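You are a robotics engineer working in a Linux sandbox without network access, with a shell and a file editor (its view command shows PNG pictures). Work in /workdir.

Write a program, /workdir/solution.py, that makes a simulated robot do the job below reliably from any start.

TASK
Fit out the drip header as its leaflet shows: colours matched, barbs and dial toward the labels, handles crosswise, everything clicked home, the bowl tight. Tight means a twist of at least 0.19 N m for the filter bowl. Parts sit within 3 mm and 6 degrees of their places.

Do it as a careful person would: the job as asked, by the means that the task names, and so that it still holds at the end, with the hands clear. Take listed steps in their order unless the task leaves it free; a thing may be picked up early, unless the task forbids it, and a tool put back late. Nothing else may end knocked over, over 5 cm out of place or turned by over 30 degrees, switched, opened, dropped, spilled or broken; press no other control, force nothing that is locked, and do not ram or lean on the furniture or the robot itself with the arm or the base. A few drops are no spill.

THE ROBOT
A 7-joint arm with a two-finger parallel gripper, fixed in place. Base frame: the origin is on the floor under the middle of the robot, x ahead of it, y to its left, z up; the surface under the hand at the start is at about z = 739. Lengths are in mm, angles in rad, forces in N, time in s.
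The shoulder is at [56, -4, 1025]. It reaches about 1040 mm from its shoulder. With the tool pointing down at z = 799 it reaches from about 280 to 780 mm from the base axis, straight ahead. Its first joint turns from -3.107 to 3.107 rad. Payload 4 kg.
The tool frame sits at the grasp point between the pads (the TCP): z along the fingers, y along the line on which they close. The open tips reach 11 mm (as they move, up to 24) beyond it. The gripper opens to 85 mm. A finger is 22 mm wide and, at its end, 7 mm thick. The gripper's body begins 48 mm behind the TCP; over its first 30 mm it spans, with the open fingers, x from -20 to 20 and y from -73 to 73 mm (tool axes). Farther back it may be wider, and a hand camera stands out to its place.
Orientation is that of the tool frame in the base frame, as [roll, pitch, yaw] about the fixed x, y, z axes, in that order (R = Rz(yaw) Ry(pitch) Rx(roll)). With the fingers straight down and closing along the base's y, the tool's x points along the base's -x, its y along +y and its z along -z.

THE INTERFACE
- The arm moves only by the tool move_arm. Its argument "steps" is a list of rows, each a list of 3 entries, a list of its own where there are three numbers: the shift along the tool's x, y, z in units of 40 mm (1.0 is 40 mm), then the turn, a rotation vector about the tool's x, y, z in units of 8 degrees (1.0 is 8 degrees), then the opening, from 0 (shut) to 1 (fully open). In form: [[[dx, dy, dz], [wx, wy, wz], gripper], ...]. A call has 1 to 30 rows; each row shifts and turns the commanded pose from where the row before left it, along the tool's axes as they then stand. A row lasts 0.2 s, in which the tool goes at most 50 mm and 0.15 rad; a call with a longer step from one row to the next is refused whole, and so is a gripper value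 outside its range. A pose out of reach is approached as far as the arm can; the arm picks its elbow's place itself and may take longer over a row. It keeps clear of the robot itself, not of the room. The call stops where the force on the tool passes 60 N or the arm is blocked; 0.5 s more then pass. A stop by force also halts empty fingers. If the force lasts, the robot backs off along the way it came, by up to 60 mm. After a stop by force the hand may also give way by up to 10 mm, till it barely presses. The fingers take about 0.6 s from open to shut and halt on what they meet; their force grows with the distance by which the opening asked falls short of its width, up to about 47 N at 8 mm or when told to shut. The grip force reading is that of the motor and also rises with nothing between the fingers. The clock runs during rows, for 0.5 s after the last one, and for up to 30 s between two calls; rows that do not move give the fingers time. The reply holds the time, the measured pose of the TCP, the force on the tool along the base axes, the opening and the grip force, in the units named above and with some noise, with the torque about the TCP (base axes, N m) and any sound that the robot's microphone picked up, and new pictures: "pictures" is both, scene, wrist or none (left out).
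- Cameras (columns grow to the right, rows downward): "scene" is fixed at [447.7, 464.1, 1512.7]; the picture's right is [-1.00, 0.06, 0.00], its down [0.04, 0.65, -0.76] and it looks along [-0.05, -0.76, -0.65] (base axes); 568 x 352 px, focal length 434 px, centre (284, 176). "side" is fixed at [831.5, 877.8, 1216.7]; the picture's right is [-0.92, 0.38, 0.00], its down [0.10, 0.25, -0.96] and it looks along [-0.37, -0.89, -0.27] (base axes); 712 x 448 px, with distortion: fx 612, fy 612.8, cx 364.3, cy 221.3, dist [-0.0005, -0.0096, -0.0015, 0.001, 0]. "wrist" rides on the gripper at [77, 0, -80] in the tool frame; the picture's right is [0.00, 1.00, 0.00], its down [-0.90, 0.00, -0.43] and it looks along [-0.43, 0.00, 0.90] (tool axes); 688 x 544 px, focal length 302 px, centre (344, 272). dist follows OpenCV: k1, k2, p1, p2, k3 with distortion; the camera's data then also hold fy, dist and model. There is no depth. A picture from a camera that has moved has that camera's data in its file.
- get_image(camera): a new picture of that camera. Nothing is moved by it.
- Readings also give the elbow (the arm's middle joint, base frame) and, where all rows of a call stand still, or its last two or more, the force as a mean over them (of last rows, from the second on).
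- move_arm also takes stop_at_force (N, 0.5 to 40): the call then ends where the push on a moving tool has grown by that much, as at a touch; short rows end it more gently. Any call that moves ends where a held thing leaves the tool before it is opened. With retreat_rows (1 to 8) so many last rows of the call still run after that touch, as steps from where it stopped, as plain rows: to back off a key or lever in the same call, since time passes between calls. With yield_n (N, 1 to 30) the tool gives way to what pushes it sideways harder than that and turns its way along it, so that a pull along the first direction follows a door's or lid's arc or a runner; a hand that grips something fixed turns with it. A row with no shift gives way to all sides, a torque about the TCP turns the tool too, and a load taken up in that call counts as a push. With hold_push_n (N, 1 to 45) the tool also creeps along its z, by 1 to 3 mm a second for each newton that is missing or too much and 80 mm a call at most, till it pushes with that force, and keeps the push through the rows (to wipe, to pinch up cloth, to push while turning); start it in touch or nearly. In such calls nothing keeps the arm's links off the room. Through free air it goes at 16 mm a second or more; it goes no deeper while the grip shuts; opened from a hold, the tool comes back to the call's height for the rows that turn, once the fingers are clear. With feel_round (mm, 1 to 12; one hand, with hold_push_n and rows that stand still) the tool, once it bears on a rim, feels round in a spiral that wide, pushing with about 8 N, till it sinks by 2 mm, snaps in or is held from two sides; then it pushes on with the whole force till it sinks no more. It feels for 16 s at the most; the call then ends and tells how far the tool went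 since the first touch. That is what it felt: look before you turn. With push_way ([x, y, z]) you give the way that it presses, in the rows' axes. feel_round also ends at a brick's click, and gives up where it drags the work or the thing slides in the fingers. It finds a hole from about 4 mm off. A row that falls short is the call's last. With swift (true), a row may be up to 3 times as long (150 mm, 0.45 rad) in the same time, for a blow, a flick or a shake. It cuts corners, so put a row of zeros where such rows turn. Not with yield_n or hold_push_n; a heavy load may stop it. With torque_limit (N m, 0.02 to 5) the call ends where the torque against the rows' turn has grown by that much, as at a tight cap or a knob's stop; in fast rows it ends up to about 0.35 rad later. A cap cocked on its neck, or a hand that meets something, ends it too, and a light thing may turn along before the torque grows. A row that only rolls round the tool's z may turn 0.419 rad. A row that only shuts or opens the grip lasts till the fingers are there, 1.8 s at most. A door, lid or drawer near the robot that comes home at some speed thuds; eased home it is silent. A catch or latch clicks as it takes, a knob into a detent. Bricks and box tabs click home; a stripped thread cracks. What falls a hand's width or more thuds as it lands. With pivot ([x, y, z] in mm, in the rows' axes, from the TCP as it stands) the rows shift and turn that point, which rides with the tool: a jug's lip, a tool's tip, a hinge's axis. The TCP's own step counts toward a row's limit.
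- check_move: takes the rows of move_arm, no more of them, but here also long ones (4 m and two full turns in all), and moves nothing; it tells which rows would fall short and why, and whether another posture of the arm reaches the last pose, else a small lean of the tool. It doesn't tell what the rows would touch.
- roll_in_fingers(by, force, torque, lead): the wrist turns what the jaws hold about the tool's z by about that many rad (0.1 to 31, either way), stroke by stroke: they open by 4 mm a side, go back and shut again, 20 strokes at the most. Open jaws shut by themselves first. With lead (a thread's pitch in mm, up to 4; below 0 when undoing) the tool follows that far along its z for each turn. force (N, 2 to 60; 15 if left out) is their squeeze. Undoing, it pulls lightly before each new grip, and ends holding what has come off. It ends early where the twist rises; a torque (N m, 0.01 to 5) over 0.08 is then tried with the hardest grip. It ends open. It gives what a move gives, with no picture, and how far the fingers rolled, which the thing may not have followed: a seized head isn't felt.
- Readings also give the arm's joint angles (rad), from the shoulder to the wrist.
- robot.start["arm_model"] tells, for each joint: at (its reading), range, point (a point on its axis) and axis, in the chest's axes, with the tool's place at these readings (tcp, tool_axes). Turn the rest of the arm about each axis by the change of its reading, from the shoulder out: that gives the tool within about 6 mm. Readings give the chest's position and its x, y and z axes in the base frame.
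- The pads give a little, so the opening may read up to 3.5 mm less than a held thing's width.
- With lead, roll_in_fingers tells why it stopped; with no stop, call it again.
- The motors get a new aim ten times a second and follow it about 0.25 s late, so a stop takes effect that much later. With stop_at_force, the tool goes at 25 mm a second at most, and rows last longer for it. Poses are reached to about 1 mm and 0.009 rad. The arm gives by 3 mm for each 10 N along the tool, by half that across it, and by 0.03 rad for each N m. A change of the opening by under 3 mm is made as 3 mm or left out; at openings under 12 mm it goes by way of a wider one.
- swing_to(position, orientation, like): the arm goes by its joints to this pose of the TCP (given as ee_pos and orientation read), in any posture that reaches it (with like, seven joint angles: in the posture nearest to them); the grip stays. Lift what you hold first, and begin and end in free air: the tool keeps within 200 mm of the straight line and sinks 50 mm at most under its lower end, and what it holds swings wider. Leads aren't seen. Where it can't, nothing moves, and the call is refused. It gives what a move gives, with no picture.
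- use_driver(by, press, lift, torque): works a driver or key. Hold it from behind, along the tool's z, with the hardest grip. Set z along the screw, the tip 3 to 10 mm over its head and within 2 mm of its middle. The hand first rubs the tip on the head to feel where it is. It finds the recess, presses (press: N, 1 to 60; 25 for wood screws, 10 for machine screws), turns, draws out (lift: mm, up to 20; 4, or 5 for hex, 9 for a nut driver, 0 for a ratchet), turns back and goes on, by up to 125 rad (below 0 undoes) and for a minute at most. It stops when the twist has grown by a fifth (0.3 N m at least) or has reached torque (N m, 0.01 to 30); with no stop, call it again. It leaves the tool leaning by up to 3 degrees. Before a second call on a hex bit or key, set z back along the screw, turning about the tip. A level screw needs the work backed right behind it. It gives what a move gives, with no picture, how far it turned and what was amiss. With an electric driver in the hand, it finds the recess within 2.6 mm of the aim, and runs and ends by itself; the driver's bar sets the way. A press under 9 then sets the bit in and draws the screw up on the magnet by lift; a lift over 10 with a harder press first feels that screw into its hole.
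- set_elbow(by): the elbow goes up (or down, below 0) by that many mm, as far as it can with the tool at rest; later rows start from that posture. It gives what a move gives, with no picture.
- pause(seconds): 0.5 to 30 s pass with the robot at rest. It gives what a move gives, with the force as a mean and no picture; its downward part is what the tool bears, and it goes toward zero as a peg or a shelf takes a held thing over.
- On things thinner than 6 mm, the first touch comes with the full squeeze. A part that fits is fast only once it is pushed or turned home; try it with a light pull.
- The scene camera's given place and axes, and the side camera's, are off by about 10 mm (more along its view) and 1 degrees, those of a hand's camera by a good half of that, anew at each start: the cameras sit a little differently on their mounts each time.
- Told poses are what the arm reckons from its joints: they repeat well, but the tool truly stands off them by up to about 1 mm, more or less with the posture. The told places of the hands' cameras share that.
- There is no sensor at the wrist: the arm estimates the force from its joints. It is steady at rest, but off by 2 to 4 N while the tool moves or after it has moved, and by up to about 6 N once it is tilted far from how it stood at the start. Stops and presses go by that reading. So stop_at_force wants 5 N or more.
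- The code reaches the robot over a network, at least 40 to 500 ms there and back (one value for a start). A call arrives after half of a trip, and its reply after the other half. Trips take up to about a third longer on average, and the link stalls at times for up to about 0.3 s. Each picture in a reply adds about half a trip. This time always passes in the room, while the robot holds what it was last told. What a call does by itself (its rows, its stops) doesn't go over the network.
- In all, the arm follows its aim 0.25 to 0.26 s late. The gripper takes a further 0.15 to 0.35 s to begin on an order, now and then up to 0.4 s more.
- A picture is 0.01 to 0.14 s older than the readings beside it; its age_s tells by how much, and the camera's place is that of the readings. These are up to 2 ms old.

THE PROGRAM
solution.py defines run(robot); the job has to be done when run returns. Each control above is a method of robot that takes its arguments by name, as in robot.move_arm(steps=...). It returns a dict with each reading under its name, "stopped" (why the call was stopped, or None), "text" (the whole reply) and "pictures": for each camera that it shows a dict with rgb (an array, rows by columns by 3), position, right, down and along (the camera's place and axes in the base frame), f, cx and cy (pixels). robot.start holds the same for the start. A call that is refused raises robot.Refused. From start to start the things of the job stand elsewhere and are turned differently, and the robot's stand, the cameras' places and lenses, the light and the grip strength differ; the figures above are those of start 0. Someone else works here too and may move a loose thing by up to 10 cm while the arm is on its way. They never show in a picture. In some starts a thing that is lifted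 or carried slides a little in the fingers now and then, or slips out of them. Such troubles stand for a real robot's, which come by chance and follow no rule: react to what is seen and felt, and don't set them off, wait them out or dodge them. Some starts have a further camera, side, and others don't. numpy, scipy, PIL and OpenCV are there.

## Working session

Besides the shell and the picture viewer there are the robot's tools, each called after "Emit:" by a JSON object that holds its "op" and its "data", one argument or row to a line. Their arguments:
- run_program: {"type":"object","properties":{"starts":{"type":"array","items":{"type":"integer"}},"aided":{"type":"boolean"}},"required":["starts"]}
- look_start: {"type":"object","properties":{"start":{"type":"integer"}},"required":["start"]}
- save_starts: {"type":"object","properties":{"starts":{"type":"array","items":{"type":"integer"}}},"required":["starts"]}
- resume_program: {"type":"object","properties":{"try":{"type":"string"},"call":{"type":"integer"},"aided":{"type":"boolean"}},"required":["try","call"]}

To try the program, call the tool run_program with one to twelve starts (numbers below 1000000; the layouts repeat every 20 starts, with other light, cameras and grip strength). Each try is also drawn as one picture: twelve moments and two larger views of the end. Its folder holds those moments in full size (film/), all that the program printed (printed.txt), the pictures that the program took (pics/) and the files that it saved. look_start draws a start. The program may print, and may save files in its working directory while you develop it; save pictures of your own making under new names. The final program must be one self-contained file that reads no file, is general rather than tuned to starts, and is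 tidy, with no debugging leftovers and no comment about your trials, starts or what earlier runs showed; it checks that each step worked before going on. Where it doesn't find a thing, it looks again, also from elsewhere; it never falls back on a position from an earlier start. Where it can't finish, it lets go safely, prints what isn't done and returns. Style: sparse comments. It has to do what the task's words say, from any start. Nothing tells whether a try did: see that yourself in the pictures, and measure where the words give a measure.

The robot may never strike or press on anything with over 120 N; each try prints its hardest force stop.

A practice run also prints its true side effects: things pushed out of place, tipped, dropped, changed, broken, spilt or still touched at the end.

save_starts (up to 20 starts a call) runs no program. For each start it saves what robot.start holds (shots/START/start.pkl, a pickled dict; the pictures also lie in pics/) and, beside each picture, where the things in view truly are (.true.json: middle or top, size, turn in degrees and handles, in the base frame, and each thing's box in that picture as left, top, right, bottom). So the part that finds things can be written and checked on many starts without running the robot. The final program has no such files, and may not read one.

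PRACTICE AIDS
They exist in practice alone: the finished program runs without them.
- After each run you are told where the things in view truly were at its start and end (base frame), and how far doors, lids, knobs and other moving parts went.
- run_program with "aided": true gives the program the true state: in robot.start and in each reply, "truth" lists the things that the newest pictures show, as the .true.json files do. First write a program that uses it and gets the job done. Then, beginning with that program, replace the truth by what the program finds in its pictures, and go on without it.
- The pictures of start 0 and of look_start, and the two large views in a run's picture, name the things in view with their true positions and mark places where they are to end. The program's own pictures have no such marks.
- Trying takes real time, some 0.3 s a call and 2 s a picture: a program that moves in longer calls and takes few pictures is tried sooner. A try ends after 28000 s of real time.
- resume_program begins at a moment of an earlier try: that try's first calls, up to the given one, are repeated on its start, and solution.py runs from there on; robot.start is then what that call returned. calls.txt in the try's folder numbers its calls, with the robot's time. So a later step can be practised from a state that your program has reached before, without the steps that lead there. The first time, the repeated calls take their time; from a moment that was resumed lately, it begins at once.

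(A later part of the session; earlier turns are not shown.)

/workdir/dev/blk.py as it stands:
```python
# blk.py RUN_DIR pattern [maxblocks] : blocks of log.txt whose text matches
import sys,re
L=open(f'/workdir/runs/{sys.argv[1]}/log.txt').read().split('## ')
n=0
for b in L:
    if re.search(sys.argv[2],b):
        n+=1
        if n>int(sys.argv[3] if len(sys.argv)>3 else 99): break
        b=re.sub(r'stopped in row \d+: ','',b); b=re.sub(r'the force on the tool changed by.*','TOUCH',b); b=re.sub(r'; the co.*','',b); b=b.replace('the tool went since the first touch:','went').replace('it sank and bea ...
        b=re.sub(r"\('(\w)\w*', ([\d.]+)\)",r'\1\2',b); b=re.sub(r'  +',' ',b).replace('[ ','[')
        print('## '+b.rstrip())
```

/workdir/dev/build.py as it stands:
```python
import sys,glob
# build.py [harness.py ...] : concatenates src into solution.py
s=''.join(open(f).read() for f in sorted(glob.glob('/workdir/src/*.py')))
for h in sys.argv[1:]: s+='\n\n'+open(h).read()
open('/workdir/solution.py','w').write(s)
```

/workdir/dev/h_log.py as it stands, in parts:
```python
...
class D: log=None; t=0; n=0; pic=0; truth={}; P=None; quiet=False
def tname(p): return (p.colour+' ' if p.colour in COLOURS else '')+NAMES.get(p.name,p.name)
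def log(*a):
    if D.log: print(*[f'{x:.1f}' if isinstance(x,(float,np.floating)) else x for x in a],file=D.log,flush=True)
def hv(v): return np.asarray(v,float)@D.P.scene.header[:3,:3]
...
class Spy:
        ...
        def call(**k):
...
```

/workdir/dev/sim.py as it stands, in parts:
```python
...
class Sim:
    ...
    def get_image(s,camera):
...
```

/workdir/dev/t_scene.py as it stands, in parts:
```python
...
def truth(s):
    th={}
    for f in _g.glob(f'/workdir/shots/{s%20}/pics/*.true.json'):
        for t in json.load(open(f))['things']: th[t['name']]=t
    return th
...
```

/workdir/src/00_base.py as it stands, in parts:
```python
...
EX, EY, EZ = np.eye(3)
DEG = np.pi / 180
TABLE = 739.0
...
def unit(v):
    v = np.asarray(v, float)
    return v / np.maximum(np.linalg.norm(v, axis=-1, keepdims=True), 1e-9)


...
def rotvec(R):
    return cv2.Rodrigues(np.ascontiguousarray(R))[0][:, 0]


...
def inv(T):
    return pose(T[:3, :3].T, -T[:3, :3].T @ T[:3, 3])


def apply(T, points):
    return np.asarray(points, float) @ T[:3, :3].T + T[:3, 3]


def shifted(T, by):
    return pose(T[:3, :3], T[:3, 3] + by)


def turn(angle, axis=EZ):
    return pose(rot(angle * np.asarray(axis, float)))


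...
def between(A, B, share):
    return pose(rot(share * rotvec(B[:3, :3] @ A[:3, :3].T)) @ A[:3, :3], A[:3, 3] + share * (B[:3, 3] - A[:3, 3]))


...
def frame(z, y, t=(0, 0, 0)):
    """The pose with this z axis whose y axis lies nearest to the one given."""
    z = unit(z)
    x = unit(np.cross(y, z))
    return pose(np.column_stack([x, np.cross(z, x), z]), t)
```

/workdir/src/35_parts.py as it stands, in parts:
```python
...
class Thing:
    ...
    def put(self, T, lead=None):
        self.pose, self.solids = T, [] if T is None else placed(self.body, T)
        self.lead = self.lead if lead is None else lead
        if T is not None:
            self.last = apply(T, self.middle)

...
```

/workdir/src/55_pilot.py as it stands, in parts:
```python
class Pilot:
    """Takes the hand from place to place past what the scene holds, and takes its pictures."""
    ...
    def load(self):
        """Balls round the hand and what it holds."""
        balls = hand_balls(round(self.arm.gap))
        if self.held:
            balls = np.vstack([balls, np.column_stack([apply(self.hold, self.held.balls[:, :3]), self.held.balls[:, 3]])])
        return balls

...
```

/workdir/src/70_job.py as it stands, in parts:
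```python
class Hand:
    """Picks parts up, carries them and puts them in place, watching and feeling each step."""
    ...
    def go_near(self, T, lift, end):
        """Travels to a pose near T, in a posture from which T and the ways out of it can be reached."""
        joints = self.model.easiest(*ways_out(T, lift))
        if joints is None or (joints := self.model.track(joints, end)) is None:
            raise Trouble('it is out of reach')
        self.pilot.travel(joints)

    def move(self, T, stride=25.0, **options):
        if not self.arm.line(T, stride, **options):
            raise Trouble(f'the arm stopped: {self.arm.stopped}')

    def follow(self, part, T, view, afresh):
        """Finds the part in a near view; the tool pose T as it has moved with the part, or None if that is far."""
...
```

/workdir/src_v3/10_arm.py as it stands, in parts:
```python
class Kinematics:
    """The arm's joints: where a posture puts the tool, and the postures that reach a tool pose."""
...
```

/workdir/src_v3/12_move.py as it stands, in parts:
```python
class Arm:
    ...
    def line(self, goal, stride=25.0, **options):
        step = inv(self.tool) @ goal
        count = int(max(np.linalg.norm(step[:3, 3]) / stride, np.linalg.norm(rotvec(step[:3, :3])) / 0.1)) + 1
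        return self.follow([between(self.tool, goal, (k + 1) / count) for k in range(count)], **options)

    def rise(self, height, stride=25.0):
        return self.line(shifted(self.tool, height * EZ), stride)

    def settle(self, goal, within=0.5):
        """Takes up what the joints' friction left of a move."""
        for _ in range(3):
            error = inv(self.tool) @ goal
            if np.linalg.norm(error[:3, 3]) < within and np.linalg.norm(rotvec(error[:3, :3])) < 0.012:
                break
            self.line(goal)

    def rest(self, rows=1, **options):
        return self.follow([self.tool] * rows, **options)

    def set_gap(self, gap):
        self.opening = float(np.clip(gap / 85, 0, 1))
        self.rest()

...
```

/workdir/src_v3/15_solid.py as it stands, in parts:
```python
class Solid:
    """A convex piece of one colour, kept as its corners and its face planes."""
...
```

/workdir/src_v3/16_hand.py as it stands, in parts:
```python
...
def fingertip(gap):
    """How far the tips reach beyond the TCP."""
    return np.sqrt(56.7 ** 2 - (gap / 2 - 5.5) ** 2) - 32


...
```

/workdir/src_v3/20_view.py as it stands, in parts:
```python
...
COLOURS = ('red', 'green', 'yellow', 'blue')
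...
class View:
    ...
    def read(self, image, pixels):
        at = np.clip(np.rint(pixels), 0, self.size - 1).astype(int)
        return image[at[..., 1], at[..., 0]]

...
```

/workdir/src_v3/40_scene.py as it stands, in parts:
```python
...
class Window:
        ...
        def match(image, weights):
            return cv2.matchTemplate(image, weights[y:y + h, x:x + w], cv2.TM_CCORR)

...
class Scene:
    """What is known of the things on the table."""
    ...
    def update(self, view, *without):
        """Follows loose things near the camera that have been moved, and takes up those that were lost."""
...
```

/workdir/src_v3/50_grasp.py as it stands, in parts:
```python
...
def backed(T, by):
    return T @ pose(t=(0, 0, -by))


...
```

```bash
cd /workdir; cat > dev/h_resume.py <<'E'
def resumed(robot,run,call):
    s=pickle.load(open(f'/workdir/runs/{run}/state_{call}.pkl','rb'))
    Kinematics.__init__=lambda self,start:vars(self).update(s['model'])
    D.log=open('log.txt','a'); P=Pilot(Spy(robot)); sc=Scene(s['H'],list(COLOURS)); sc.white=s['white']; sc.leaflet=Solid(s['leaflet'],'print')
    for t in sc.things:
        T,last,t.home,t.fitted,t.moves,l=s['things'][str(t)]; t.put(T,l); t.last=last
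    sc.by={str(t):t for t in sc.things}; P.scene,P.eye,P.watching=sc,s['eye'],True; P.arm.opening=s['opening']
    return P
E
cat > /tmp/x.py <<'E'
def run(robot):
    P=resumed(robot,'013_start51',366); arm=P.arm; arm.opening=0; T0=arm.tool
    out=unit(T0[:3,3]*[1,1,0])
    def show(tag): print(tag,'d',(arm.tool[:3,3]-T0[:3,3]).round(1),'rot',(rotvec(arm.tool[:3,:3]@T0[:3,:3].T)/DEG).round(2).tolist(),'F',arm.force,'M',arm.torque.round(2).tolist(),arm.clicked,arm.stopped)
    def again():
        arm.line(shifted(T0,12*EZ),6); arm.settle(shifted(T0,12*EZ)); arm.line(shifted(T0,-8*EZ),2,stop_at_force=7)
    def push(f,lean,**k): arm.rest(6,hold_push_n=f,push_way=(arm.tool[:3,:3].T@unit(-EZ-lean*out)).tolist(),**k)
    show('start')
    for lean in (0,.12,.25,.4):
        push(25,lean); show(f'lean {lean}'); push(25,lean); show('  again'); arm.call('pause',seconds=1.0); show('  pause'); again()
    for y in (2,5):
        push(25,0,yield_n=y); show(f'yield {y}'); again()
    for f in (20,25,30,35,40,45):
        push(f,.25); show(f'f{f}')
        if arm.clicked: break
E
python3 dev/build.py dev/h_log.py dev/h_resume.py /tmp/x.py
```

```text
(no output)
```

Emit:
{"op": "resume_program", "data": {
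  "try": "013_start51",
  "call": 373,
  "aided": true
}}

```text
start 51: the program ran to its end; ended at 735 s after 46 calls; force stops 0; side effects: dh tap yellow is still touched; picture: runs/014_start51/film.png
truly, at the start (base frame, mm): filter disc pack middle [438.0, 233.0, 771.0], turned -48.0 degrees; red flow cartridge middle [749.0, -196.0, 755.0], turned -104.0 degrees; green flow cartridge middle [703.0, -116.0, 755.0], turned 60.0 degrees; yellow flow cartridge middle [387.0, 14.0, 755.0], turned 112.0 degrees; blue flow cartridge middle [427.0, -345.0, 755.0], turned -173.0 degrees; filter spine middle [504.0, 436.0, 791.0], turned -77.0 degrees; filter bowl middle [689.0, 514.0, 766.0], turned -99.0 degrees; pressure gauge middle [437.0, 116.0, 750.0], turned -9.0 degrees; red line tap middle [634.0, -189.0, 753.0], turned -178.0 degrees; red tap handle middle [563.0, -379.0, 747.0], turned 100.0 degrees; green line tap middle [720.0, -354.0, 753.0], turned -37.0 degrees; green tap handle middle [633.0, -298.0, 747.0], turned 85.0 degrees; yellow line tap middle [545.0, -519.0, 753.0], turned -14.0 degrees; yellow tap handle middle [642.0, -361.0, 747.0], turned 102.0 degrees; blue line tap middle [644.0, -467.0, 753.0], turned -102.0 degrees; blue tap handle middle [456.0, -22.0, 747.0], turned 40.0 degrees
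truly, at the end (base frame, mm): filter disc pack middle [438.0, 233.0, 771.0], turned -48.0 degrees; red flow cartridge middle [564.0, 68.0, 813.0], turned -75.0 degrees; green flow cartridge middle [564.0, 4.0, 813.0], turned 74.0 degrees; yellow flow cartridge middle [564.0, -60.0, 814.0], turned 108.0 degrees; blue flow cartridge middle [564.0, -124.0, 813.0], turned -144.0 degrees; filter spine middle [504.0, 436.0, 791.0], turned -77.0 degrees; filter bowl middle [689.0, 514.0, 766.0], turned -99.0 degrees; pressure gauge middle [437.0, 116.0, 750.0], turned -9.0 degrees; red line tap middle [552.0, 68.0, 828.0], turned -90.0 degrees; red tap handle middle [563.0, -379.0, 747.0], turned 100.0 degrees; green line tap middle [553.0, 3.0, 829.0], turned -83.0 degrees; green tap handle middle [633.0, -298.0, 747.0], turned 85.0 degrees; yellow line tap middle [553.0, -59.0, 828.0], turned -96.0 degrees; yellow tap handle middle [642.0, -361.0, 747.0], turned 102.0 degrees; blue line tap middle [644.0, -467.0, 753.0], turned -102.0 degrees; blue tap handle middle [456.0, -22.0, 747.0], turned 40.0 degrees
start d [0. 0. 0.] rot [0.0, 0.0, 0.0] F [-2.   0.6  3.6] M [0.05, -0.31, 0.12] False stopped in row 12: the force on the tool changed by as much as was asked; the commanded pose now lies on the row's line, as far along as the tool got
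lean 0 d [ 2.8 -0.2 -0.5] rot [0.0, -0.92, 0.06] F [-4.7  0.9 25.5] M [0.1, -0.35, 0.04] False None
  again d [ 2.9 -0.1 -0.5] rot [0.01, -0.8, 0.06] F [-5.1  1.  25.5] M [0.05, -0.37, 0.03] False None
  pause d [ 2.9 -0.1 -0.5] rot [0.01, -0.8, 0.06] F [-5.1  0.8 25.5] M [0.08, -0.4, 0.04] False None
lean 0.12 d [ 1.8 -0.1 -0.5] rot [0.3, -1.03, 0.17] F [-4.2  1.  25.4] M [0.14, -0.3, -0.02] False None
  again d [ 1.6 -0.2 -0.5] rot [0.3, -1.03, 0.17] F [-3.9  1.  25.4] M [0.15, -0.26, -0.04] False None
  pause d [ 1.6 -0.2 -0.4] rot [0.3, -1.03, 0.17] F [-3.8  0.9 25.1] M [0.14, -0.23, -0.02] False None
lean 0.25 d [ 0.2 -0.2 -0.7] rot [0.01, -1.32, 0.17] F [-2.  -0.7 27.1] M [0.33, 0.07, 0.04] False None
  again d [ 0.4 -0.1 -0.7] rot [0.01, -1.32, 0.17] F [-2.3 -0.9 26.9] M [0.38, 0.09, 0.05] False None
  pause d [ 0.4 -0.1 -0.7] rot [0.01, -1.32, 0.17] F [-1.9 -0.9 26.9] M [0.38, 0.12, 0.05] False None
lean 0.4 d [-1.3  0.4 -0.7] rot [-0.11, -1.55, 0.06] F [ 0.2  0.1 24.9] M [0.16, -0.13, 0.11] False None
  again d [-2.   1.6 -0.9] rot [-0.11, -1.55, 0.17] F [-1.   0.1 28.3] M [0.26, -0.08, 0.11] False None
  pause d [-1.9  1.3 -0.9] rot [-0.11, -1.55, 0.17] F [-0.4 -0.3 28.2] M [0.27, -0.04, 0.11] False None
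yield 2 d [ 2.4  0.1 -0.4] rot [-0.23, -0.75, 0.17] F [-2.6  1.4 25.7] M [0.19, -0.13, -0.02] False None
yield 5 d [ 3.   0.1 -0.4] rot [-0.23, -0.92, -0.29] F [-4.2  1.2 24.6] M [-0.08, -0.13, 0.02] False None
f20 d [-0.1  0.4 -0.4] rot [-0.29, -0.92, -0.06] F [-1.9  0.9 21.5] M [0.06, -0.09, 0.07] False None
f25 d [ 0.2  0.4 -0.5] rot [-0.34, -1.09, -0.06] F [-2.3  1.2 26.4] M [0.05, -0.03, 0.07] False None
f30 d [ 0.5  1.  -0.8] rot [-0.34, -1.43, -0.06] F [-1.3  0.7 30.4] M [0.13, 0.01, 0.09] False None
f35 d [-0.8  0.5 -1.5] rot [-0.46, -1.43, -0.06] F [-4.6  0.8 36.5] M [0.11, 0.0, 0.17] True None
```

```bash
cd /workdir; sed -n 82,90p runs/013_start56/calls.txt; cat > /tmp/x.py <<'E'
def run(robot):
    P=resumed(robot,'013_start56',68); arm=P.arm; arm.opening=0; T0=arm.tool; sc=P.scene; p=sc.by['yellow cartridge']; P.watching=False
    out=unit(T0[:3,3]*[1,1,0])
    def show(tag):
        P.robot.get_image(camera='wrist'); t=D.truth.get(tname(p))
        print(tag,'d',hv(arm.tool[:3,3]-T0[:3,3]).round(1),'F',hv(arm.force),t and (apply(inv(sc.header),t['centre']),t['tilt']))
    def push(f,lean,**k): arm.rest(6,hold_push_n=f,push_way=(arm.tool[:3,:3].T@unit(-EZ-lean*out)).tolist(),**k)
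    show('start')
    for f in (12,20,28,28): push(f,.28); show(f'f{f}')
    arm.set_gap(32); show('open'); arm.rise(50)
E
python3 dev/build.py dev/h_log.py dev/h_resume.py /tmp/x.py
```

```text
82 187.6 s move_arm
83 189.4 s move_arm
84 190.3 s move_arm
85 191.3 s move_arm
86 192.3 s move_arm
87 195.6 s move_arm
88 197.6 s move_arm
89 199.6 s move_arm
90 201.4 s move_arm
```

Emit:
{"op": "resume_program", "data": {
  "try": "013_start56",
  "call": 86,
  "aided": true
}}

```text
start 56: the program ran to its end; ended at 206 s after 12 calls; force stops 0; side effects: none; picture: runs/015_start56/film.png
truly, at the start (base frame, mm): filter disc pack middle [623.0, -352.0, 771.0], turned 31.0 degrees; red flow cartridge middle [487.0, -529.0, 755.0], turned 176.0 degrees; green flow cartridge middle [204.0, -696.0, 755.0], turned 53.0 degrees; yellow flow cartridge middle [507.0, -613.0, 755.0], turned -60.0 degrees; blue flow cartridge middle [158.0, -701.0, 755.0], turned -131.0 degrees; filter spine middle [675.0, -60.0, 791.0], turned -132.0 degrees; filter bowl middle [786.0, -224.0, 766.0], turned -18.0 degrees; pressure gauge middle [755.0, 2.0, 750.0], turned -32.0 degrees; red line tap middle [430.0, -567.0, 753.0], turned -125.0 degrees; red tap handle middle [86.0, -583.0, 747.0], turned 64.0 degrees; green line tap middle [313.0, -662.0, 753.0], turned -6.0 degrees; green tap handle middle [366.0, -220.0, 747.0], turned 34.0 degrees; yellow line tap middle [546.0, -479.0, 753.0], turned 105.0 degrees; yellow tap handle middle [392.0, -636.0, 747.0], turned 10.0 degrees; blue line tap middle [286.0, -330.0, 753.0], turned -69.0 degrees; blue tap handle middle [408.0, -285.0, 747.0], turned 155.0 degrees
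truly, at the end (base frame, mm): filter disc pack middle [623.0, -352.0, 771.0], turned 31.0 degrees; red flow cartridge middle [518.0, -351.0, 816.0], turned -130.0 degrees; green flow cartridge middle [472.0, -396.0, 813.0], turned 83.0 degrees; yellow flow cartridge middle [426.0, -440.0, 814.0], turned -54.0 degrees; blue flow cartridge middle [158.0, -701.0, 755.0], turned -131.0 degrees; filter spine middle [675.0, -60.0, 791.0], turned -132.0 degrees; filter bowl middle [786.0, -224.0, 766.0], turned -18.0 degrees; pressure gauge middle [755.0, 2.0, 750.0], turned -32.0 degrees; red line tap middle [430.0, -567.0, 753.0], turned -125.0 degrees; red tap handle middle [86.0, -583.0, 747.0], turned 64.0 degrees; green line tap middle [313.0, -662.0, 753.0], turned -6.0 degrees; green tap handle middle [366.0, -220.0, 747.0], turned 34.0 degrees; yellow line tap middle [546.0, -479.0, 753.0], turned 105.0 degrees; yellow tap handle middle [392.0, -636.0, 747.0], turned 10.0 degrees; blue line tap middle [286.0, -330.0, 753.0], turned -69.0 degrees; blue tap handle middle [408.0, -285.0, 747.0], turned 155.0 degrees
start d [0. 0. 0.] F [ 0.1 -0.6  0. ] (array([259.9,   1.4,  98. ]), 0)
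f12 d [ -0.1  -2.5 -11. ] F [ 0.8  0.8 12.2] (array([259.9,  -1.5,  88. ]), 2)
f20 d [ -0.1  -0.5 -11.9] F [-0.6  2.4 18.9] (array([259.9,  -0. ,  87. ]), 7)
f28 d [ -0.1   2.5 -14.1] F [ 1.1 10.8 25.4] (array([259.9,   2.8,  86. ]), 17)
f28 d [ -0.1  -4.  -26. ] F [ 0.8  5.3 16.2] (array([259.9,  -0. ,  75. ]), 5)
open d [ -0.1  -4.  -26.1] F [1.7 1.  0.4] (array([259.9,  -0. ,  75. ]), 5)
```

```bash
cd /workdir; cat > /tmp/x.py <<'E'
def run(robot):
    P=resumed(robot,'013_start56',68); arm=P.arm; arm.opening=0; T0=arm.tool; sc=P.scene; p=sc.by['yellow cartridge']; P.watching=False
    out=unit(T0[:3,3]*[1,1,0])
    def show(tag):
        P.robot.get_image(camera='wrist'); t=D.truth.get(tname(p))
        print(tag,'d',hv(arm.tool[:3,3]-T0[:3,3]).round(1),'F',hv(arm.force),t and (apply(inv(sc.header),t['centre']),t['tilt']))
    def push(f,**k):
        T=shifted(arm.tool,-0.11*(f-arm.force[2])*out)
        arm.follow([between(arm.tool,T,min(1,(n+1)/2)) for n in range(6)],hold_push_n=f,push_way=(-arm.tool[2,:3]).tolist(),**k)
    show('start')
    for f in (18,28,28): push(f); show(f'f{f}')
    arm.set_gap(32); show('open'); arm.rise(50); show('up')
E
python3 dev/build.py dev/h_log.py dev/h_resume.py /tmp/x.py
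```

```text
(no output)
```

Emit:
{"op": "resume_program", "data": {
  "try": "013_start56",
  "call": 87,
  "aided": true
}}

```text
start 56: the program ran to its end; ended at 207 s after 11 calls; force stops 0; side effects: none; picture: runs/016_start56/film.png
truly, at the start (base frame, mm): filter disc pack middle [623.0, -352.0, 771.0], turned 31.0 degrees; red flow cartridge middle [487.0, -529.0, 755.0], turned 176.0 degrees; green flow cartridge middle [204.0, -696.0, 755.0], turned 53.0 degrees; yellow flow cartridge middle [507.0, -613.0, 755.0], turned -60.0 degrees; blue flow cartridge middle [158.0, -701.0, 755.0], turned -131.0 degrees; filter spine middle [675.0, -60.0, 791.0], turned -132.0 degrees; filter bowl middle [786.0, -224.0, 766.0], turned -18.0 degrees; pressure gauge middle [755.0, 2.0, 750.0], turned -32.0 degrees; red line tap middle [430.0, -567.0, 753.0], turned -125.0 degrees; red tap handle middle [86.0, -583.0, 747.0], turned 64.0 degrees; green line tap middle [313.0, -662.0, 753.0], turned -6.0 degrees; green tap handle middle [366.0, -220.0, 747.0], turned 34.0 degrees; yellow line tap middle [546.0, -479.0, 753.0], turned 105.0 degrees; yellow tap handle middle [392.0, -636.0, 747.0], turned 10.0 degrees; blue line tap middle [286.0, -330.0, 753.0], turned -69.0 degrees; blue tap handle middle [408.0, -285.0, 747.0], turned 155.0 degrees
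truly, at the end (base frame, mm): filter disc pack middle [623.0, -352.0, 771.0], turned 31.0 degrees; red flow cartridge middle [518.0, -351.0, 816.0], turned -130.0 degrees; green flow cartridge middle [472.0, -396.0, 813.0], turned 83.0 degrees; yellow flow cartridge middle [428.0, -441.0, 816.0], turned -52.0 degrees; blue flow cartridge middle [158.0, -701.0, 755.0], turned -131.0 degrees; filter spine middle [675.0, -60.0, 791.0], turned -132.0 degrees; filter bowl middle [786.0, -224.0, 766.0], turned -18.0 degrees; pressure gauge middle [755.0, 2.0, 750.0], turned -32.0 degrees; red line tap middle [430.0, -567.0, 753.0], turned -125.0 degrees; red tap handle middle [86.0, -583.0, 747.0], turned 64.0 degrees; green line tap middle [313.0, -662.0, 753.0], turned -6.0 degrees; green tap handle middle [366.0, -220.0, 747.0], turned 34.0 degrees; yellow line tap middle [546.0, -479.0, 753.0], turned 105.0 degrees; yellow tap handle middle [392.0, -636.0, 747.0], turned 10.0 degrees; blue line tap middle [286.0, -330.0, 753.0], turned -69.0 degrees; blue tap handle middle [408.0, -285.0, 747.0], turned 155.0 degrees
start d [0. 0. 0.] F [-0.  -2.1 11.7] (array([259.2,   2.1,  81. ]), 5)
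f18 d [ 0.1  0.6 -3.8] F [ 1.1 -3.4 18.5] (array([259.2,   2.1,  78. ]), 9)
f28 d [-0.1  0.5 -4.3] F [ 0.2 -6.3 27.4] (array([259.2,   2.1,  78. ]), 9)
f28 d [-0.3  0.4 -4.5] F [ 0.3 -6.8 29. ] (array([259.2,   2.1,  78. ]), 9)
open d [-0.8  1.2 -4.8] F [ 0.4 -0.   0.2] (array([259.2,   2.1,  77. ]), 9)
up d [ 0.1 -1.9 27.1] F [ 2.1 -0.1  0.3] (array([259.2,   2.1,  77. ]), 9)
```

```bash
cd /workdir; cat > /tmp/x.py <<'E'
def run(robot):
    P=resumed(robot,'013_start56',68); arm=P.arm; arm.opening=0; T0=arm.tool; sc=P.scene; p=sc.by['yellow cartridge']; P.watching=False
    out=unit(T0[:3,3]*[1,1,0])
    def show(tag):
        P.robot.get_image(camera='wrist'); t=D.truth.get(tname(p))
        print(tag,'d',hv(arm.tool[:3,3]-T0[:3,3]).round(1),'F',hv(arm.force),t and (apply(inv(sc.header),t['centre']),t['tilt']),arm.stopped or '')
    def push(f,**k):
        T=shifted(arm.tool,-0.11*(f-arm.force[2])*out)
        arm.follow([between(arm.tool,T,min(1,(n+1)/2)) for n in range(6)],hold_push_n=f,push_way=(-arm.tool[2,:3]).tolist(),**k)
    show('start')
    for k in range(3): push(12,yield_n=1); show('yield12')
    for k in range(2): push(20,yield_n=2); show('yield20')
    push(28); show('f28')
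    arm.rest(3); show('rest')
    arm.set_gap(32); show('open'); arm.rest(3); show('rest')
    for k in range(3): arm.rise(10); show('up10')
    arm.rise(50); show('up50')
E
python3 dev/build.py dev/h_log.py dev/h_resume.py /tmp/x.py
```

```text
(no output)
```

Emit:
{"op": "resume_program", "data": {
  "try": "013_start56",
  "call": 87,
  "aided": true
}}

```text
start 56: the program ran to its end; ended at 223 s after 27 calls; force stops 0; side effects: none; picture: runs/017_start56/film.png
truly, at the start (base frame, mm): filter disc pack middle [623.0, -352.0, 771.0], turned 31.0 degrees; red flow cartridge middle [487.0, -529.0, 755.0], turned 176.0 degrees; green flow cartridge middle [204.0, -696.0, 755.0], turned 53.0 degrees; yellow flow cartridge middle [507.0, -613.0, 755.0], turned -60.0 degrees; blue flow cartridge middle [158.0, -701.0, 755.0], turned -131.0 degrees; filter spine middle [675.0, -60.0, 791.0], turned -132.0 degrees; filter bowl middle [786.0, -224.0, 766.0], turned -18.0 degrees; pressure gauge middle [755.0, 2.0, 750.0], turned -32.0 degrees; red line tap middle [430.0, -567.0, 753.0], turned -125.0 degrees; red tap handle middle [86.0, -583.0, 747.0], turned 64.0 degrees; green line tap middle [313.0, -662.0, 753.0], turned -6.0 degrees; green tap handle middle [366.0, -220.0, 747.0], turned 34.0 degrees; yellow line tap middle [546.0, -479.0, 753.0], turned 105.0 degrees; yellow tap handle middle [392.0, -636.0, 747.0], turned 10.0 degrees; blue line tap middle [286.0, -330.0, 753.0], turned -69.0 degrees; blue tap handle middle [408.0, -285.0, 747.0], turned 155.0 degrees
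truly, at the end (base frame, mm): filter disc pack middle [623.0, -352.0, 771.0], turned 31.0 degrees; red flow cartridge middle [518.0, -351.0, 816.0], turned -130.0 degrees; green flow cartridge middle [472.0, -396.0, 813.0], turned 83.0 degrees; yellow flow cartridge middle [427.0, -441.0, 813.0], turned -50.0 degrees; blue flow cartridge middle [158.0, -701.0, 755.0], turned -131.0 degrees; filter spine middle [675.0, -60.0, 791.0], turned -132.0 degrees; filter bowl middle [786.0, -224.0, 766.0], turned -18.0 degrees; pressure gauge middle [755.0, 2.0, 750.0], turned -32.0 degrees; red line tap middle [430.0, -567.0, 753.0], turned -125.0 degrees; red tap handle middle [86.0, -583.0, 747.0], turned 64.0 degrees; green line tap middle [313.0, -662.0, 753.0], turned -6.0 degrees; green tap handle middle [366.0, -220.0, 747.0], turned 34.0 degrees; yellow line tap middle [546.0, -479.0, 753.0], turned 105.0 degrees; yellow tap handle middle [392.0, -636.0, 747.0], turned 10.0 degrees; blue line tap middle [286.0, -330.0, 753.0], turned -69.0 degrees; blue tap handle middle [408.0, -285.0, 747.0], turned 155.0 degrees
start d [0. 0. 0.] F [-0.  -2.1 11.7] (array([259.2,   2.1,  81. ]), 5) 
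yield12 d [-0.1 -0.2 -0.1] F [ 0.1  0.9 12. ] (array([259.9,   1.4,  81. ]), 5) 
yield12 d [-0.1 -0.2 -0.1] F [ 0.1  0.8 12. ] (array([259.9,   1.4,  81. ]), 5) 
yield12 d [-0.1 -0.2 -0.2] F [ 0.1  1.  11.9] (array([259.9,   1.4,  81. ]), 5) 
yield20 d [-0.1 -0.6 -3.6] F [ 0.5 -0.9 18. ] (array([259.9,   1.4,  78. ]), 5) 
yield20 d [-0.2 -0.8 -7.1] F [-0.6  1.3 18.3] (array([259.9,   1.4,  74. ]), 5) 
f28 d [-0.3 -0.8 -7.2] F [-0.9 -3.1 28. ] (array([259.9,   1.4,  74. ]), 5) 
rest d [-0.3 -0.8 -7.2] F [-0.8 -3.2 28. ] (array([259.9,   1.4,  74. ]), 5) 
open d [ 0.1 -0.8 -8.2] F [-0.2 -0.2  0.6] (array([259.9,   1.4,  74. ]), 5) 
rest d [ 0.1 -0.8 -8. ] F [-0.1 -0.1  0.6] (array([259.9,   1.4,  74. ]), 5) 
up10 d [  0.1  -5.3 -15.2] F [0.8 0.1 0.5] (array([259.9,   1.4,  74. ]), 5) 
up10 d [-0.3 -5.4 -5.3] F [ 0.8  0.3 -0.1] (array([259.9,   1.4,  74. ]), 5) 
up10 d [-0.5 -5.9  4. ] F [ 0.1 -0.   1. ] (array([259.9,   1.4,  74. ]), 5) 
up50 d [-0.4 -5.4 54.8] F [ 0.5  0.1 -0.6] (array([259.9,   1.4,  74. ]), 5)
```

```bash
cd /workdir; cat > dev/carts.py <<'E'
import re,glob,sys
for f in sorted(sum((glob.glob(f'/workdir/runs/{r}_start*/log.txt') for r in sys.argv[1:]),[])):
    out=[]
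    for b in open(f).read().split('## ')[1:]:
        if not re.match(r'\w+ cartridge',b) or 'let go' not in b: continue
        h=re.findall(r'hold pic\d+.*err \[(.*?)\]',b); m=re.findall(r'measure pic.*true \[(.*?)\] yaw \S+ tilt (\d+)',b)
        if h and m:
            e=h[-1].split(); t=m[-1][0].split(); out.append(f"e({e[0]},{e[1]}){'f' if 'feel' in b else ''} z{float(t[2]):.0f} t{m[-1][1]}")
    print(f.split('/')[-2],' | '.join(out))
E
python3 dev/carts.py 011 012 013
```

```text
011_start0 
011_start10 
011_start13 
011_start14 
011_start22 
011_start32 
011_start5 
011_start6 
012_start1 e(0.8,-0.3) z74 t0
012_start12 e(0.8,0.9) z86 t0 | e(0.4,1.7) z74 t179
012_start2 e(-0.2,-0.8) z74 t180 | e(-0.3,-1.2)f z74 t179
012_start3 e(0.3,-1.7) z74 t1
012_start4 e(-0.5,-0.8) z86 t2 | e(-0.3,-0.5) z76 t173 | e(0.,-0.6) z74 t0
012_start7 e(0.,-0.7) z75 t173
012_start8 e(-0.6,-0.1) z74 t179 | e(-0.1,-0.2) z74 t180
012_start9 e(-0.3,-1.4) z74 t1
013_start51 e(-0.2,-0.9) z74 t1 | e(0.3,-1.6) z74 t5 | e(-0.5,-1.9)f z79 t9 | e(-0.5,-1.4) z74 t2
013_start55 e(0.5,0.9) z74 t1 | e(-0.6,0.3) z74 t1 | e(-0.2,0.9) z74 t0 | e(0.,0.6)f z74 t0
013_start56 e(-0.1,-1.7)f z77 t8 | e(0.7,-1.4) z74 t1 | e(0.4,-2.6) z78 t10 | e(-0.2,-1.3)f z74 t0
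013_start57 e(0.,-1.9) z74 t1 | e(0.5,-1.9) z74 t1 | e(0.9,-2.1) z75 t7 | e(-0.1,-1.2) z74 t4
013_start58 
013_start59 e(-0.,0.1) z74 t0 | e(-0.1,0.9) z74 t0 | e(0.3,0.) z74 t1 | e(0.3,-0.6) z74 t3
```

```bash
cd /workdir; ls runs/013_start56/pics | tail -4; ls runs/013_start56/film | tail -8; cat runs/013_start56/pics/$(ls runs/013_start56/pics | tail -2 | head -1) | head -c 600; echo; python3 dev/blk.py 013_start56 "^red (cartridge|tap)" | cut -c1-180; grep -h "measure" runs/013_start5[167]/log.txt | grep -o "true \[.*\] yaw.*" | awk '{print}' | head -0
```

```text
863_wrist.json
863_wrist.png
866_wrist.json
866_wrist.png
04_264s.png
05_369s.png
06_566s.png
07_785s.png
08_968s.png
09_1137s.png
10_1402s.png
11_1629s.png
{"position": [609.2, -333.6, 1032.4], "right": [-0.9998, -0.0176, -0.0097], "down": [-0.0199, 0.8988, 0.438], "along": [0.001, 0.438, -0.8989], "f": 301.6, "cx": 344.0, "cy": 272.0, "age_s": 0.07}
## red cartridge c21 t54 pic9 cpu44
 plan red cartridge F1.6 0/0 w14 tcp[0. 0. 45.9] open32 up1.00 cpu1.6
 hover pic10 moved [-0.6 -0.2 -0. ] apart 0.7 score 0.79 [err [-0.3 -0.4 0.1] true [279.8 106. 16. ] yaw -49 tilt 0] 
 down pic11 moved [-1. -0.5 0. ] apart 1.1 score 0.65 [err [-1.3 -0.9 0.1] true [279.8 106. 16. ] yaw -49 tilt 0] 
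 picked gap 14.1 edges 193
 hold pic13 [err [-0.1 -1.7 -0. ] true [132.6 1.5 125. ] yaw 4 tilt 0]
 c36 t109 s16 foot [131.4 -0.3 70.6] F [-1. 0. 1.] gap 14.1 TOUCH
 NOT in foot 70.5
 c37 t115 h19 f3 foot [131.7 -0.8 63.1] F [0. 0. 1.] gap 14.1 went [-0.3, 0.6, -7.8] | SANK
 in foot 63.0
 c38 t117 h28 foot [131.6 1.7 60. ] F [-6. 4. 28.] gap 14.1 
 let go 0.0
 measure pic15 0.86 [132.1 0. 55.1] rv[-0. 0. -164.7] [err [0.2 -2.2 -5.9] true [131.9 2.2 77. ] yaw 5 tilt 8]
 -> red cartridge home True fitted True
## red tap c186 t381 pic42 cpu67
 plan red tap s5.3 39/52 w34 tcp[17.1 0.1 33.1] open52 up0.01 cpu1.0
 hover pic43 moved [0. 0.1 -0.6] apart 1.4 score 0.80 [err [0.3 -0.6 -1.1] true [346.9 92.5 14. ] yaw 10 tilt 90] 
 down pic44 moved [0.1 -0.1 0.1] apart 0.9 score 0.76 [err [0.5 -0.7 -0.7] true [346.9 92.5 14. ] yaw 10 tilt 90] 
 picked gap 33.6 edges 282
 hold pic46 [err [-1.9 0.2 0.2] true [399. -190.4 80. ] yaw -10 tilt 1]
 let go 1.3
## red tap c206 t422 pic46 cpu71
 plan red tap F0.8 0/0 w34 tcp[0. 0. 30.5] open52 up1.00 cpu0.4
 hover pic47 moved [1.3 -5.5 -0. ] apart 6.0 score 0.78 [err [0. -0.5 0.5] true [398.3 -195.3 30. ] yaw -14 tilt 0] 
 down pic48 moved [-0.1 -0.2 -0.1] apart 0.4 score 0.76 [err [-0.2 -0.7 0.4] true [398.3 -195.3 30. ] yaw -14 tilt 0] 
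 picked gap 33.9 edges 287
 hold pic50 [err [-0.5 -1.2 -0.3] true [131.9 -10.6 147. ] yaw 2 tilt 0]
 in foot 58.8
 c228 t460 h20 foot [131.6 0.4 58.7] F [-6. 3. 20.] gap 33.9 
 c229 t462 h30 foot [131.6 1.2 57.2] F [-9. 6. 28.] gap 33.9 
 c230 t464 h40 foot [131.6 3.2 50.4] F [-10. 7. 40.] gap 33.6 
 c231 t466 h40 foot [131.6 3.2 50.4] F [-10. 7. 41.] gap 33.6 
 let go -8.6
 measure pic52 0.86 [131.9 -0.2 58.8] rv[-0. -0.1 3.2] [err [-0.1 -1. -0.7] true [132.6 -9.8 90. ] yaw 5 tilt 0]
## red tap c236 t471 pic52 cpu74
 c242 t482 s7 tcp [131.9 1. 144.2] F [-2. 1. 1.] gap 0.0 TOUCH
 c243 t484 h30 tcp [131.7 1.5 142.9] F [-5. 5. 29.] gap 0.0 heard: snap
 c244 t485 h6 tcp [132. 0.5 142.9] F [-2. 2. 7.] gap 0.0 
 pressed foot 58.8 click True
 measure pic53 0.81 [132.2 -0.1 57. ] rv[-0. -0.1 6.7] [err [0.9 -0.8 -1.5] true [132.6 -9.8 89. ] yaw 5 tilt 0]
 -> red tap home True fitted False
## red tap c246 t486 pic53 cpu74
 plan red tap F1.2 0/0 w34 tcp[0. 0. 30.5] open52 up1.00 cpu0.7
 measure pic54 0.82 [132.2 -0.3 56.8] rv[0. -0.1 3.9] [err [0.3 -1.1 -1.7] true [132.6 -9.8 89. ] yaw 5 tilt 0]
 hover pic54 moved [-0. -0.2 -0.2] apart 1.2 score 0.78 [err [0.3 -1.1 -1.7] true [132.6 -9.8 89. ] yaw 5 tilt 0] 
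 down pic55 moved [-0. -0.3 0.7] apart 0.8 score 0.81 [err [0.3 -1.3 -1. ] true [132.6 -9.8 89. ] yaw 5 tilt 0] 
 c257 t501 foot [131.6 -0.4 77.5] F [0. 1. 0.] gap 33.9 heard: pop
 picked gap 33.9 edges 284
 hold pic57 [err [0.4 -1.5 -0.4] true [131.9 -9.1 147. ] yaw 1 tilt 0]
 c266 t514 s8 foot [131.8 0.7 71.4] F [-0. -0. 2.] gap 33.9 TOUCH
 NOT in foot 71.4
 c267 t519 h11 f3 foot [131.3 -0.6 58.7] F [-1. -0. 1.] gap 33.9 went [-0.5, 1.3, -12.7] | SANK
 in foot 58.6
 c268 t521 h20 foot [131.5 0. 58.4] F [-7. 4. 20.] gap 33.9 
 c269 t523 h30 foot [131.5 0.8 56.6] F [-9. 5. 29.] gap 33.9 
 c270 t525 h40 foot [131.6 2.7 50.8] F [-10. 6. 40.] gap 33.9 
 c271 t527 h40 foot [131.6 2.7 50.9] F [-10. 6. 40.] gap 33.9 
 let go -8.1
 c274 t532 tcp [130.8 -0.4 81.2] F [-2. 0. 1.] gap 52.8 heard: snap
 measure pic59 0.84 [131.9 0.3 59.1] rv[-0. -0.1 1. ] [err [-0.6 -0.6 0.5] true [132.6 -9.8 89. ] yaw 3 tilt 0]
## red tap c276 t533 pic59 cpu78
 c284 t545 s7 tcp [131.5 0.6 143. ] F [-0. -1. 3.] gap 0.0 TOUCH
 c285 t547 h30 tcp [131.4 0.7 142.8] F [-8. 5. 30.] gap 0.0 
 c286 t549 h45 tcp [131.5 0.6 142.8] F [-13. 8. 45.] gap 0.0 
 c287 t550 h6 tcp [131.5 0.8 142.9] F [-2. 0. 10.] gap 0.0 
 pressed foot 58.8 click False
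 measure pic60 0.82 [132.1 0.3 57.5] rv[-0. -0.1 2.5] [err [-0. -0.5 -1. ] true [132.6 -9.8 89. ] yaw 3 tilt 0]
 -> red tap home True fitted True
```

View /workdir/runs/013_start56/film.png

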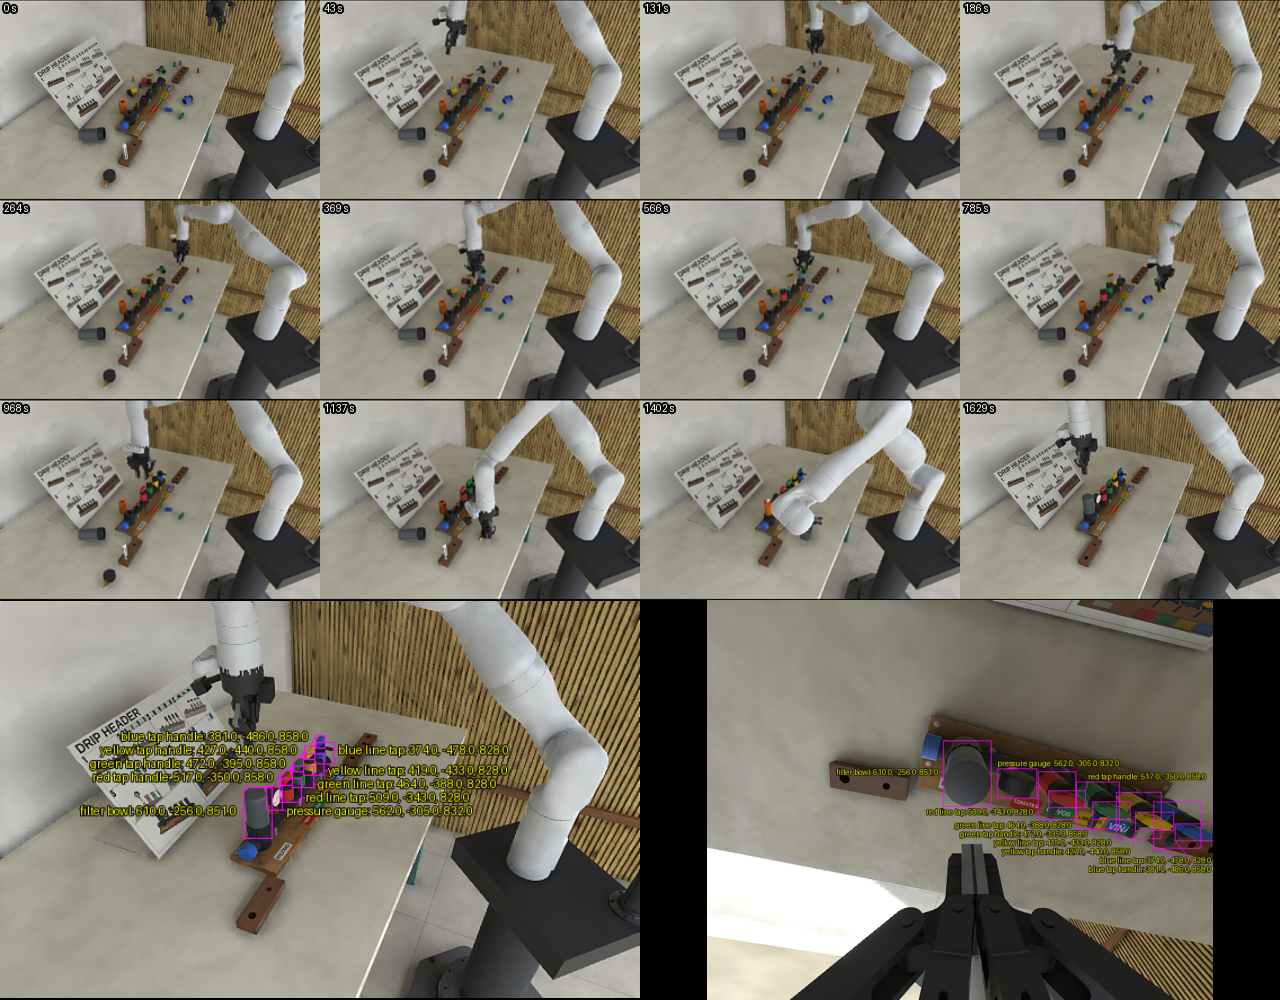

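```bash
cd /workdir; cat > /tmp/x.py <<'E'
def run(robot):
    P=resumed(robot,'013_start56',94); arm=P.arm; sc=P.scene; P.watching=False; hand=Hand(P)
    def show(tag,p):
        P.robot.get_image(camera='wrist'); t=D.truth.get(tname(p))
        print(tag,'tcp',apply(inv(sc.header),arm.tool[:3,3]),'gap',arm.gap,'F',hv(arm.force),t and (apply(inv(sc.header),t['centre']),t['tilt']),arm.stopped or '')
    def push(f,**k):
        T=shifted(arm.tool,-0.11*(f-arm.force[2])*unit(arm.tool[:3,3]*[1,1,0]))
        arm.follow([between(arm.tool,T,min(1,(n+1)/2)) for n in range(6)],hold_push_n=f,push_way=(-arm.tool[2,:3]).tolist(),**k)
    for name in ('yellow cartridge','red cartridge'):
        p=sc.by[name]; tip=apply(sc.header,(p.x,0,79)); out=unit(tip*[1,1,0])
        A=backed(frame(-EZ,np.cross(out,EZ),tip),fingertip(14)); arm.opening=30/85
        hand.go_near(A,45,backed(A,45)); show(name,p)
        hand.move(A,6,stop_at_force=10); arm.settle(A)
        if name[0]=='r': arm.set_gap(0); show('shut tangential',p); arm.set_gap(30); show('open',p)
        B=A@turn(np.pi/2); hand.move(B); arm.settle(B); arm.set_gap(0); show('shut radial',p)
        push(28); show('f28',p); push(3); show('f3',p); arm.set_gap(30); show('open',p); arm.rise(10); show('up10',p); arm.rise(40); show('up40',p)
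E
python3 dev/build.py dev/h_log.py dev/h_resume.py /tmp/x.py
```

```text
(no output)
```

Emit:
{"op": "resume_program", "data": {
  "try": "013_start56",
  "call": 94,
  "aided": true
}}

```text
start 56: the program ran to its end; ended at 262 s after 43 calls; force stops 0; side effects: none; picture: runs/018_start56/film.png
truly, at the start (base frame, mm): filter disc pack middle [623.0, -352.0, 771.0], turned 31.0 degrees; red flow cartridge middle [487.0, -529.0, 755.0], turned 176.0 degrees; green flow cartridge middle [204.0, -696.0, 755.0], turned 53.0 degrees; yellow flow cartridge middle [507.0, -613.0, 755.0], turned -60.0 degrees; blue flow cartridge middle [158.0, -701.0, 755.0], turned -131.0 degrees; filter spine middle [675.0, -60.0, 791.0], turned -132.0 degrees; filter bowl middle [786.0, -224.0, 766.0], turned -18.0 degrees; pressure gauge middle [755.0, 2.0, 750.0], turned -32.0 degrees; red line tap middle [430.0, -567.0, 753.0], turned -125.0 degrees; red tap handle middle [86.0, -583.0, 747.0], turned 64.0 degrees; green line tap middle [313.0, -662.0, 753.0], turned -6.0 degrees; green tap handle middle [366.0, -220.0, 747.0], turned 34.0 degrees; yellow line tap middle [546.0, -479.0, 753.0], turned 105.0 degrees; yellow tap handle middle [392.0, -636.0, 747.0], turned 10.0 degrees; blue line tap middle [286.0, -330.0, 753.0], turned -69.0 degrees; blue tap handle middle [408.0, -285.0, 747.0], turned 155.0 degrees
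truly, at the end (base frame, mm): filter disc pack middle [623.0, -352.0, 771.0], turned 31.0 degrees; red flow cartridge middle [517.0, -350.0, 813.0], turned -131.0 degrees; green flow cartridge middle [472.0, -396.0, 813.0], turned 83.0 degrees; yellow flow cartridge middle [426.0, -440.0, 813.0], turned -53.0 degrees; blue flow cartridge middle [158.0, -701.0, 755.0], turned -131.0 degrees; filter spine middle [675.0, -60.0, 791.0], turned -132.0 degrees; filter bowl middle [786.0, -224.0, 766.0], turned -18.0 degrees; pressure gauge middle [755.0, 2.0, 750.0], turned -32.0 degrees; red line tap middle [430.0, -567.0, 753.0], turned -125.0 degrees; red tap handle middle [86.0, -583.0, 747.0], turned 64.0 degrees; green line tap middle [313.0, -662.0, 753.0], turned -6.0 degrees; green tap handle middle [366.0, -220.0, 747.0], turned 34.0 degrees; yellow line tap middle [546.0, -479.0, 753.0], turned 105.0 degrees; yellow tap handle middle [392.0, -636.0, 747.0], turned 10.0 degrees; blue line tap middle [286.0, -330.0, 753.0], turned -69.0 degrees; blue tap handle middle [408.0, -285.0, 747.0], turned 155.0 degrees
yellow cartridge tcp [259.4  -0.6 148.2] gap 29.7 F [ 0.9 -0.9  0.7] (array([259.9,   2.8,  78. ]), 10) 
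shut radial tcp [259.8   0.7 104.7] gap 14.1 F [0.4 2.3 2.4] (array([259.2,   0.7,  79. ]), 2) 
f28 tcp [260.4  -0.4  99.9] gap 14.1 F [ 0.8 -3.  28.6] (array([259.9,  -0. ,  74. ]), 1) 
f3 tcp [260.3  -0.2  99.9] gap 14.1 F [0.9 1.8 3. ] (array([259.9,  -0. ,  74. ]), 0) 
open tcp [259.4  -0.   98.1] gap 30.3 F [-0.6 -0.8 -0.2] (array([259.9,  -0. ,  74. ]), 0) 
up10 tcp [259.4   0.  108.5] gap 30.3 F [-0.6  1.3  1.7] (array([259.9,  -0. ,  74. ]), 0) 
up40 tcp [259.3  -0.2 148.8] gap 30.3 F [-0.4  0.1  0.2] (array([259.9,  -0. ,  74. ]), 0) 
red cartridge tcp [132.9   0.4 148.4] gap 30.3 F [0.4 0.7 0.6] (array([131.9,   2.2,  77. ]), 8) 
shut tangential tcp [131.6   0.3 104.1] gap 14.1 F [-0.3 -1.1 -0.1] (array([131.2,   1.5,  77. ]), 8) 
open tcp [131.6   0.3 104.1] gap 30.0 F [-0.8 -1.  -0.1] (array([131.2,   1.5,  77. ]), 8) 
shut radial tcp [132.5   1.3 105.1] gap 14.4 F [ 0.9 -0.1  2.7] (array([131.9,   0.8,  77. ]), 3) 
f28 tcp [132.5   0.7 102. ] gap 14.1 F [ 1.9 -4.  28.6] (array([131.9,   0.8,  74. ]), 0) 
f3 tcp [132.5   0.9 101.9] gap 14.1 F [0.8 1.3 3.7] (array([131.9,   0.8,  74. ]), 0) 
open tcp [132.4   0.8 101. ] gap 30.3 F [-0.4 -0.4  0.2] (array([131.9,   0.8,  74. ]), 0) 
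up10 tcp [132.4   0.3 111.4] gap 30.3 F [ 0.4 -0.6  0.9] (array([131.9,   0.8,  74. ]), 0) 
up40 tcp [131.5   0.8 152.2] gap 30.3 F [ 0.8 -0.4  1.3] (array([131.9,   0.8,  74. ]), 0)
```

```bash
cd /workdir; cat > /tmp/x.py <<'E'
def run(robot):
    P=resumed(robot,'013_start51',366); arm=P.arm; sc=P.scene; P.watching=False; hand=Hand(P)
    def show(tag,p):
        P.robot.get_image(camera='wrist'); t=D.truth.get(tname(p))
        print(tag,'tcp',apply(inv(sc.header),arm.tool[:3,3]),'gap',arm.gap,'F',hv(arm.force),'Mz',arm.torque[2],t and (t['centre'][2]-TABLE,t['yaw'],t['tilt']),arm.clicked,(arm.stopped or '')[:60])
    def push(f,**k):
        T=shifted(arm.tool,-0.11*(f-arm.force[2])*unit(arm.tool[:3,3]*[1,1,0]))
        arm.follow([between(arm.tool,T,min(1,(n+1)/2)) for n in range(6)],hold_push_n=f,push_way=(-arm.tool[2,:3]).tolist(),**k)
    p=sc.by['green tap']; tip=apply(sc.header,(p.x,0,75))
    A=backed(frame(-EZ,-sc.header[:3,0],tip),fingertip(34)); arm.opening=50/85
    hand.go_near(A,60,backed(A,60)); show('green',p)
    hand.move(A,6,stop_at_force=10); arm.settle(A); arm.set_gap(0); show('shut',p)
    for k in range(3):
        arm.line(arm.tool@turn(2.5*DEG),torque_limit=0.4); show('turn',p)
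    arm.set_gap(50); show('open',p); arm.rise(60); show('up',p)
    p=sc.by['yellow tap']; tip=apply(sc.header,(p.x,0,59+52))
    A=backed(frame(-EZ,-sc.header[:3,0],tip),fingertip(14)); arm.opening=14/85
    hand.move(shifted(A,45*EZ)); hand.move(shifted(A,16*EZ)); arm.settle(shifted(A,16*EZ)); show('yellow',p)
    arm.line(shifted(A,-8*EZ),2,stop_at_force=7); show('touch',p)
    for f in (20,30,35,40,45):
        push(f); show(f'f{f}',p)
        if arm.clicked: break
    push(5); show('f5',p); print('foot',apply(arm.tool,(0,0,fingertip(14)-1.3))[2]-52-TABLE); arm.rise(50); show('up',p)
E
python3 dev/build.py dev/h_log.py dev/h_resume.py /tmp/x.py
```

```text
(no output)
```

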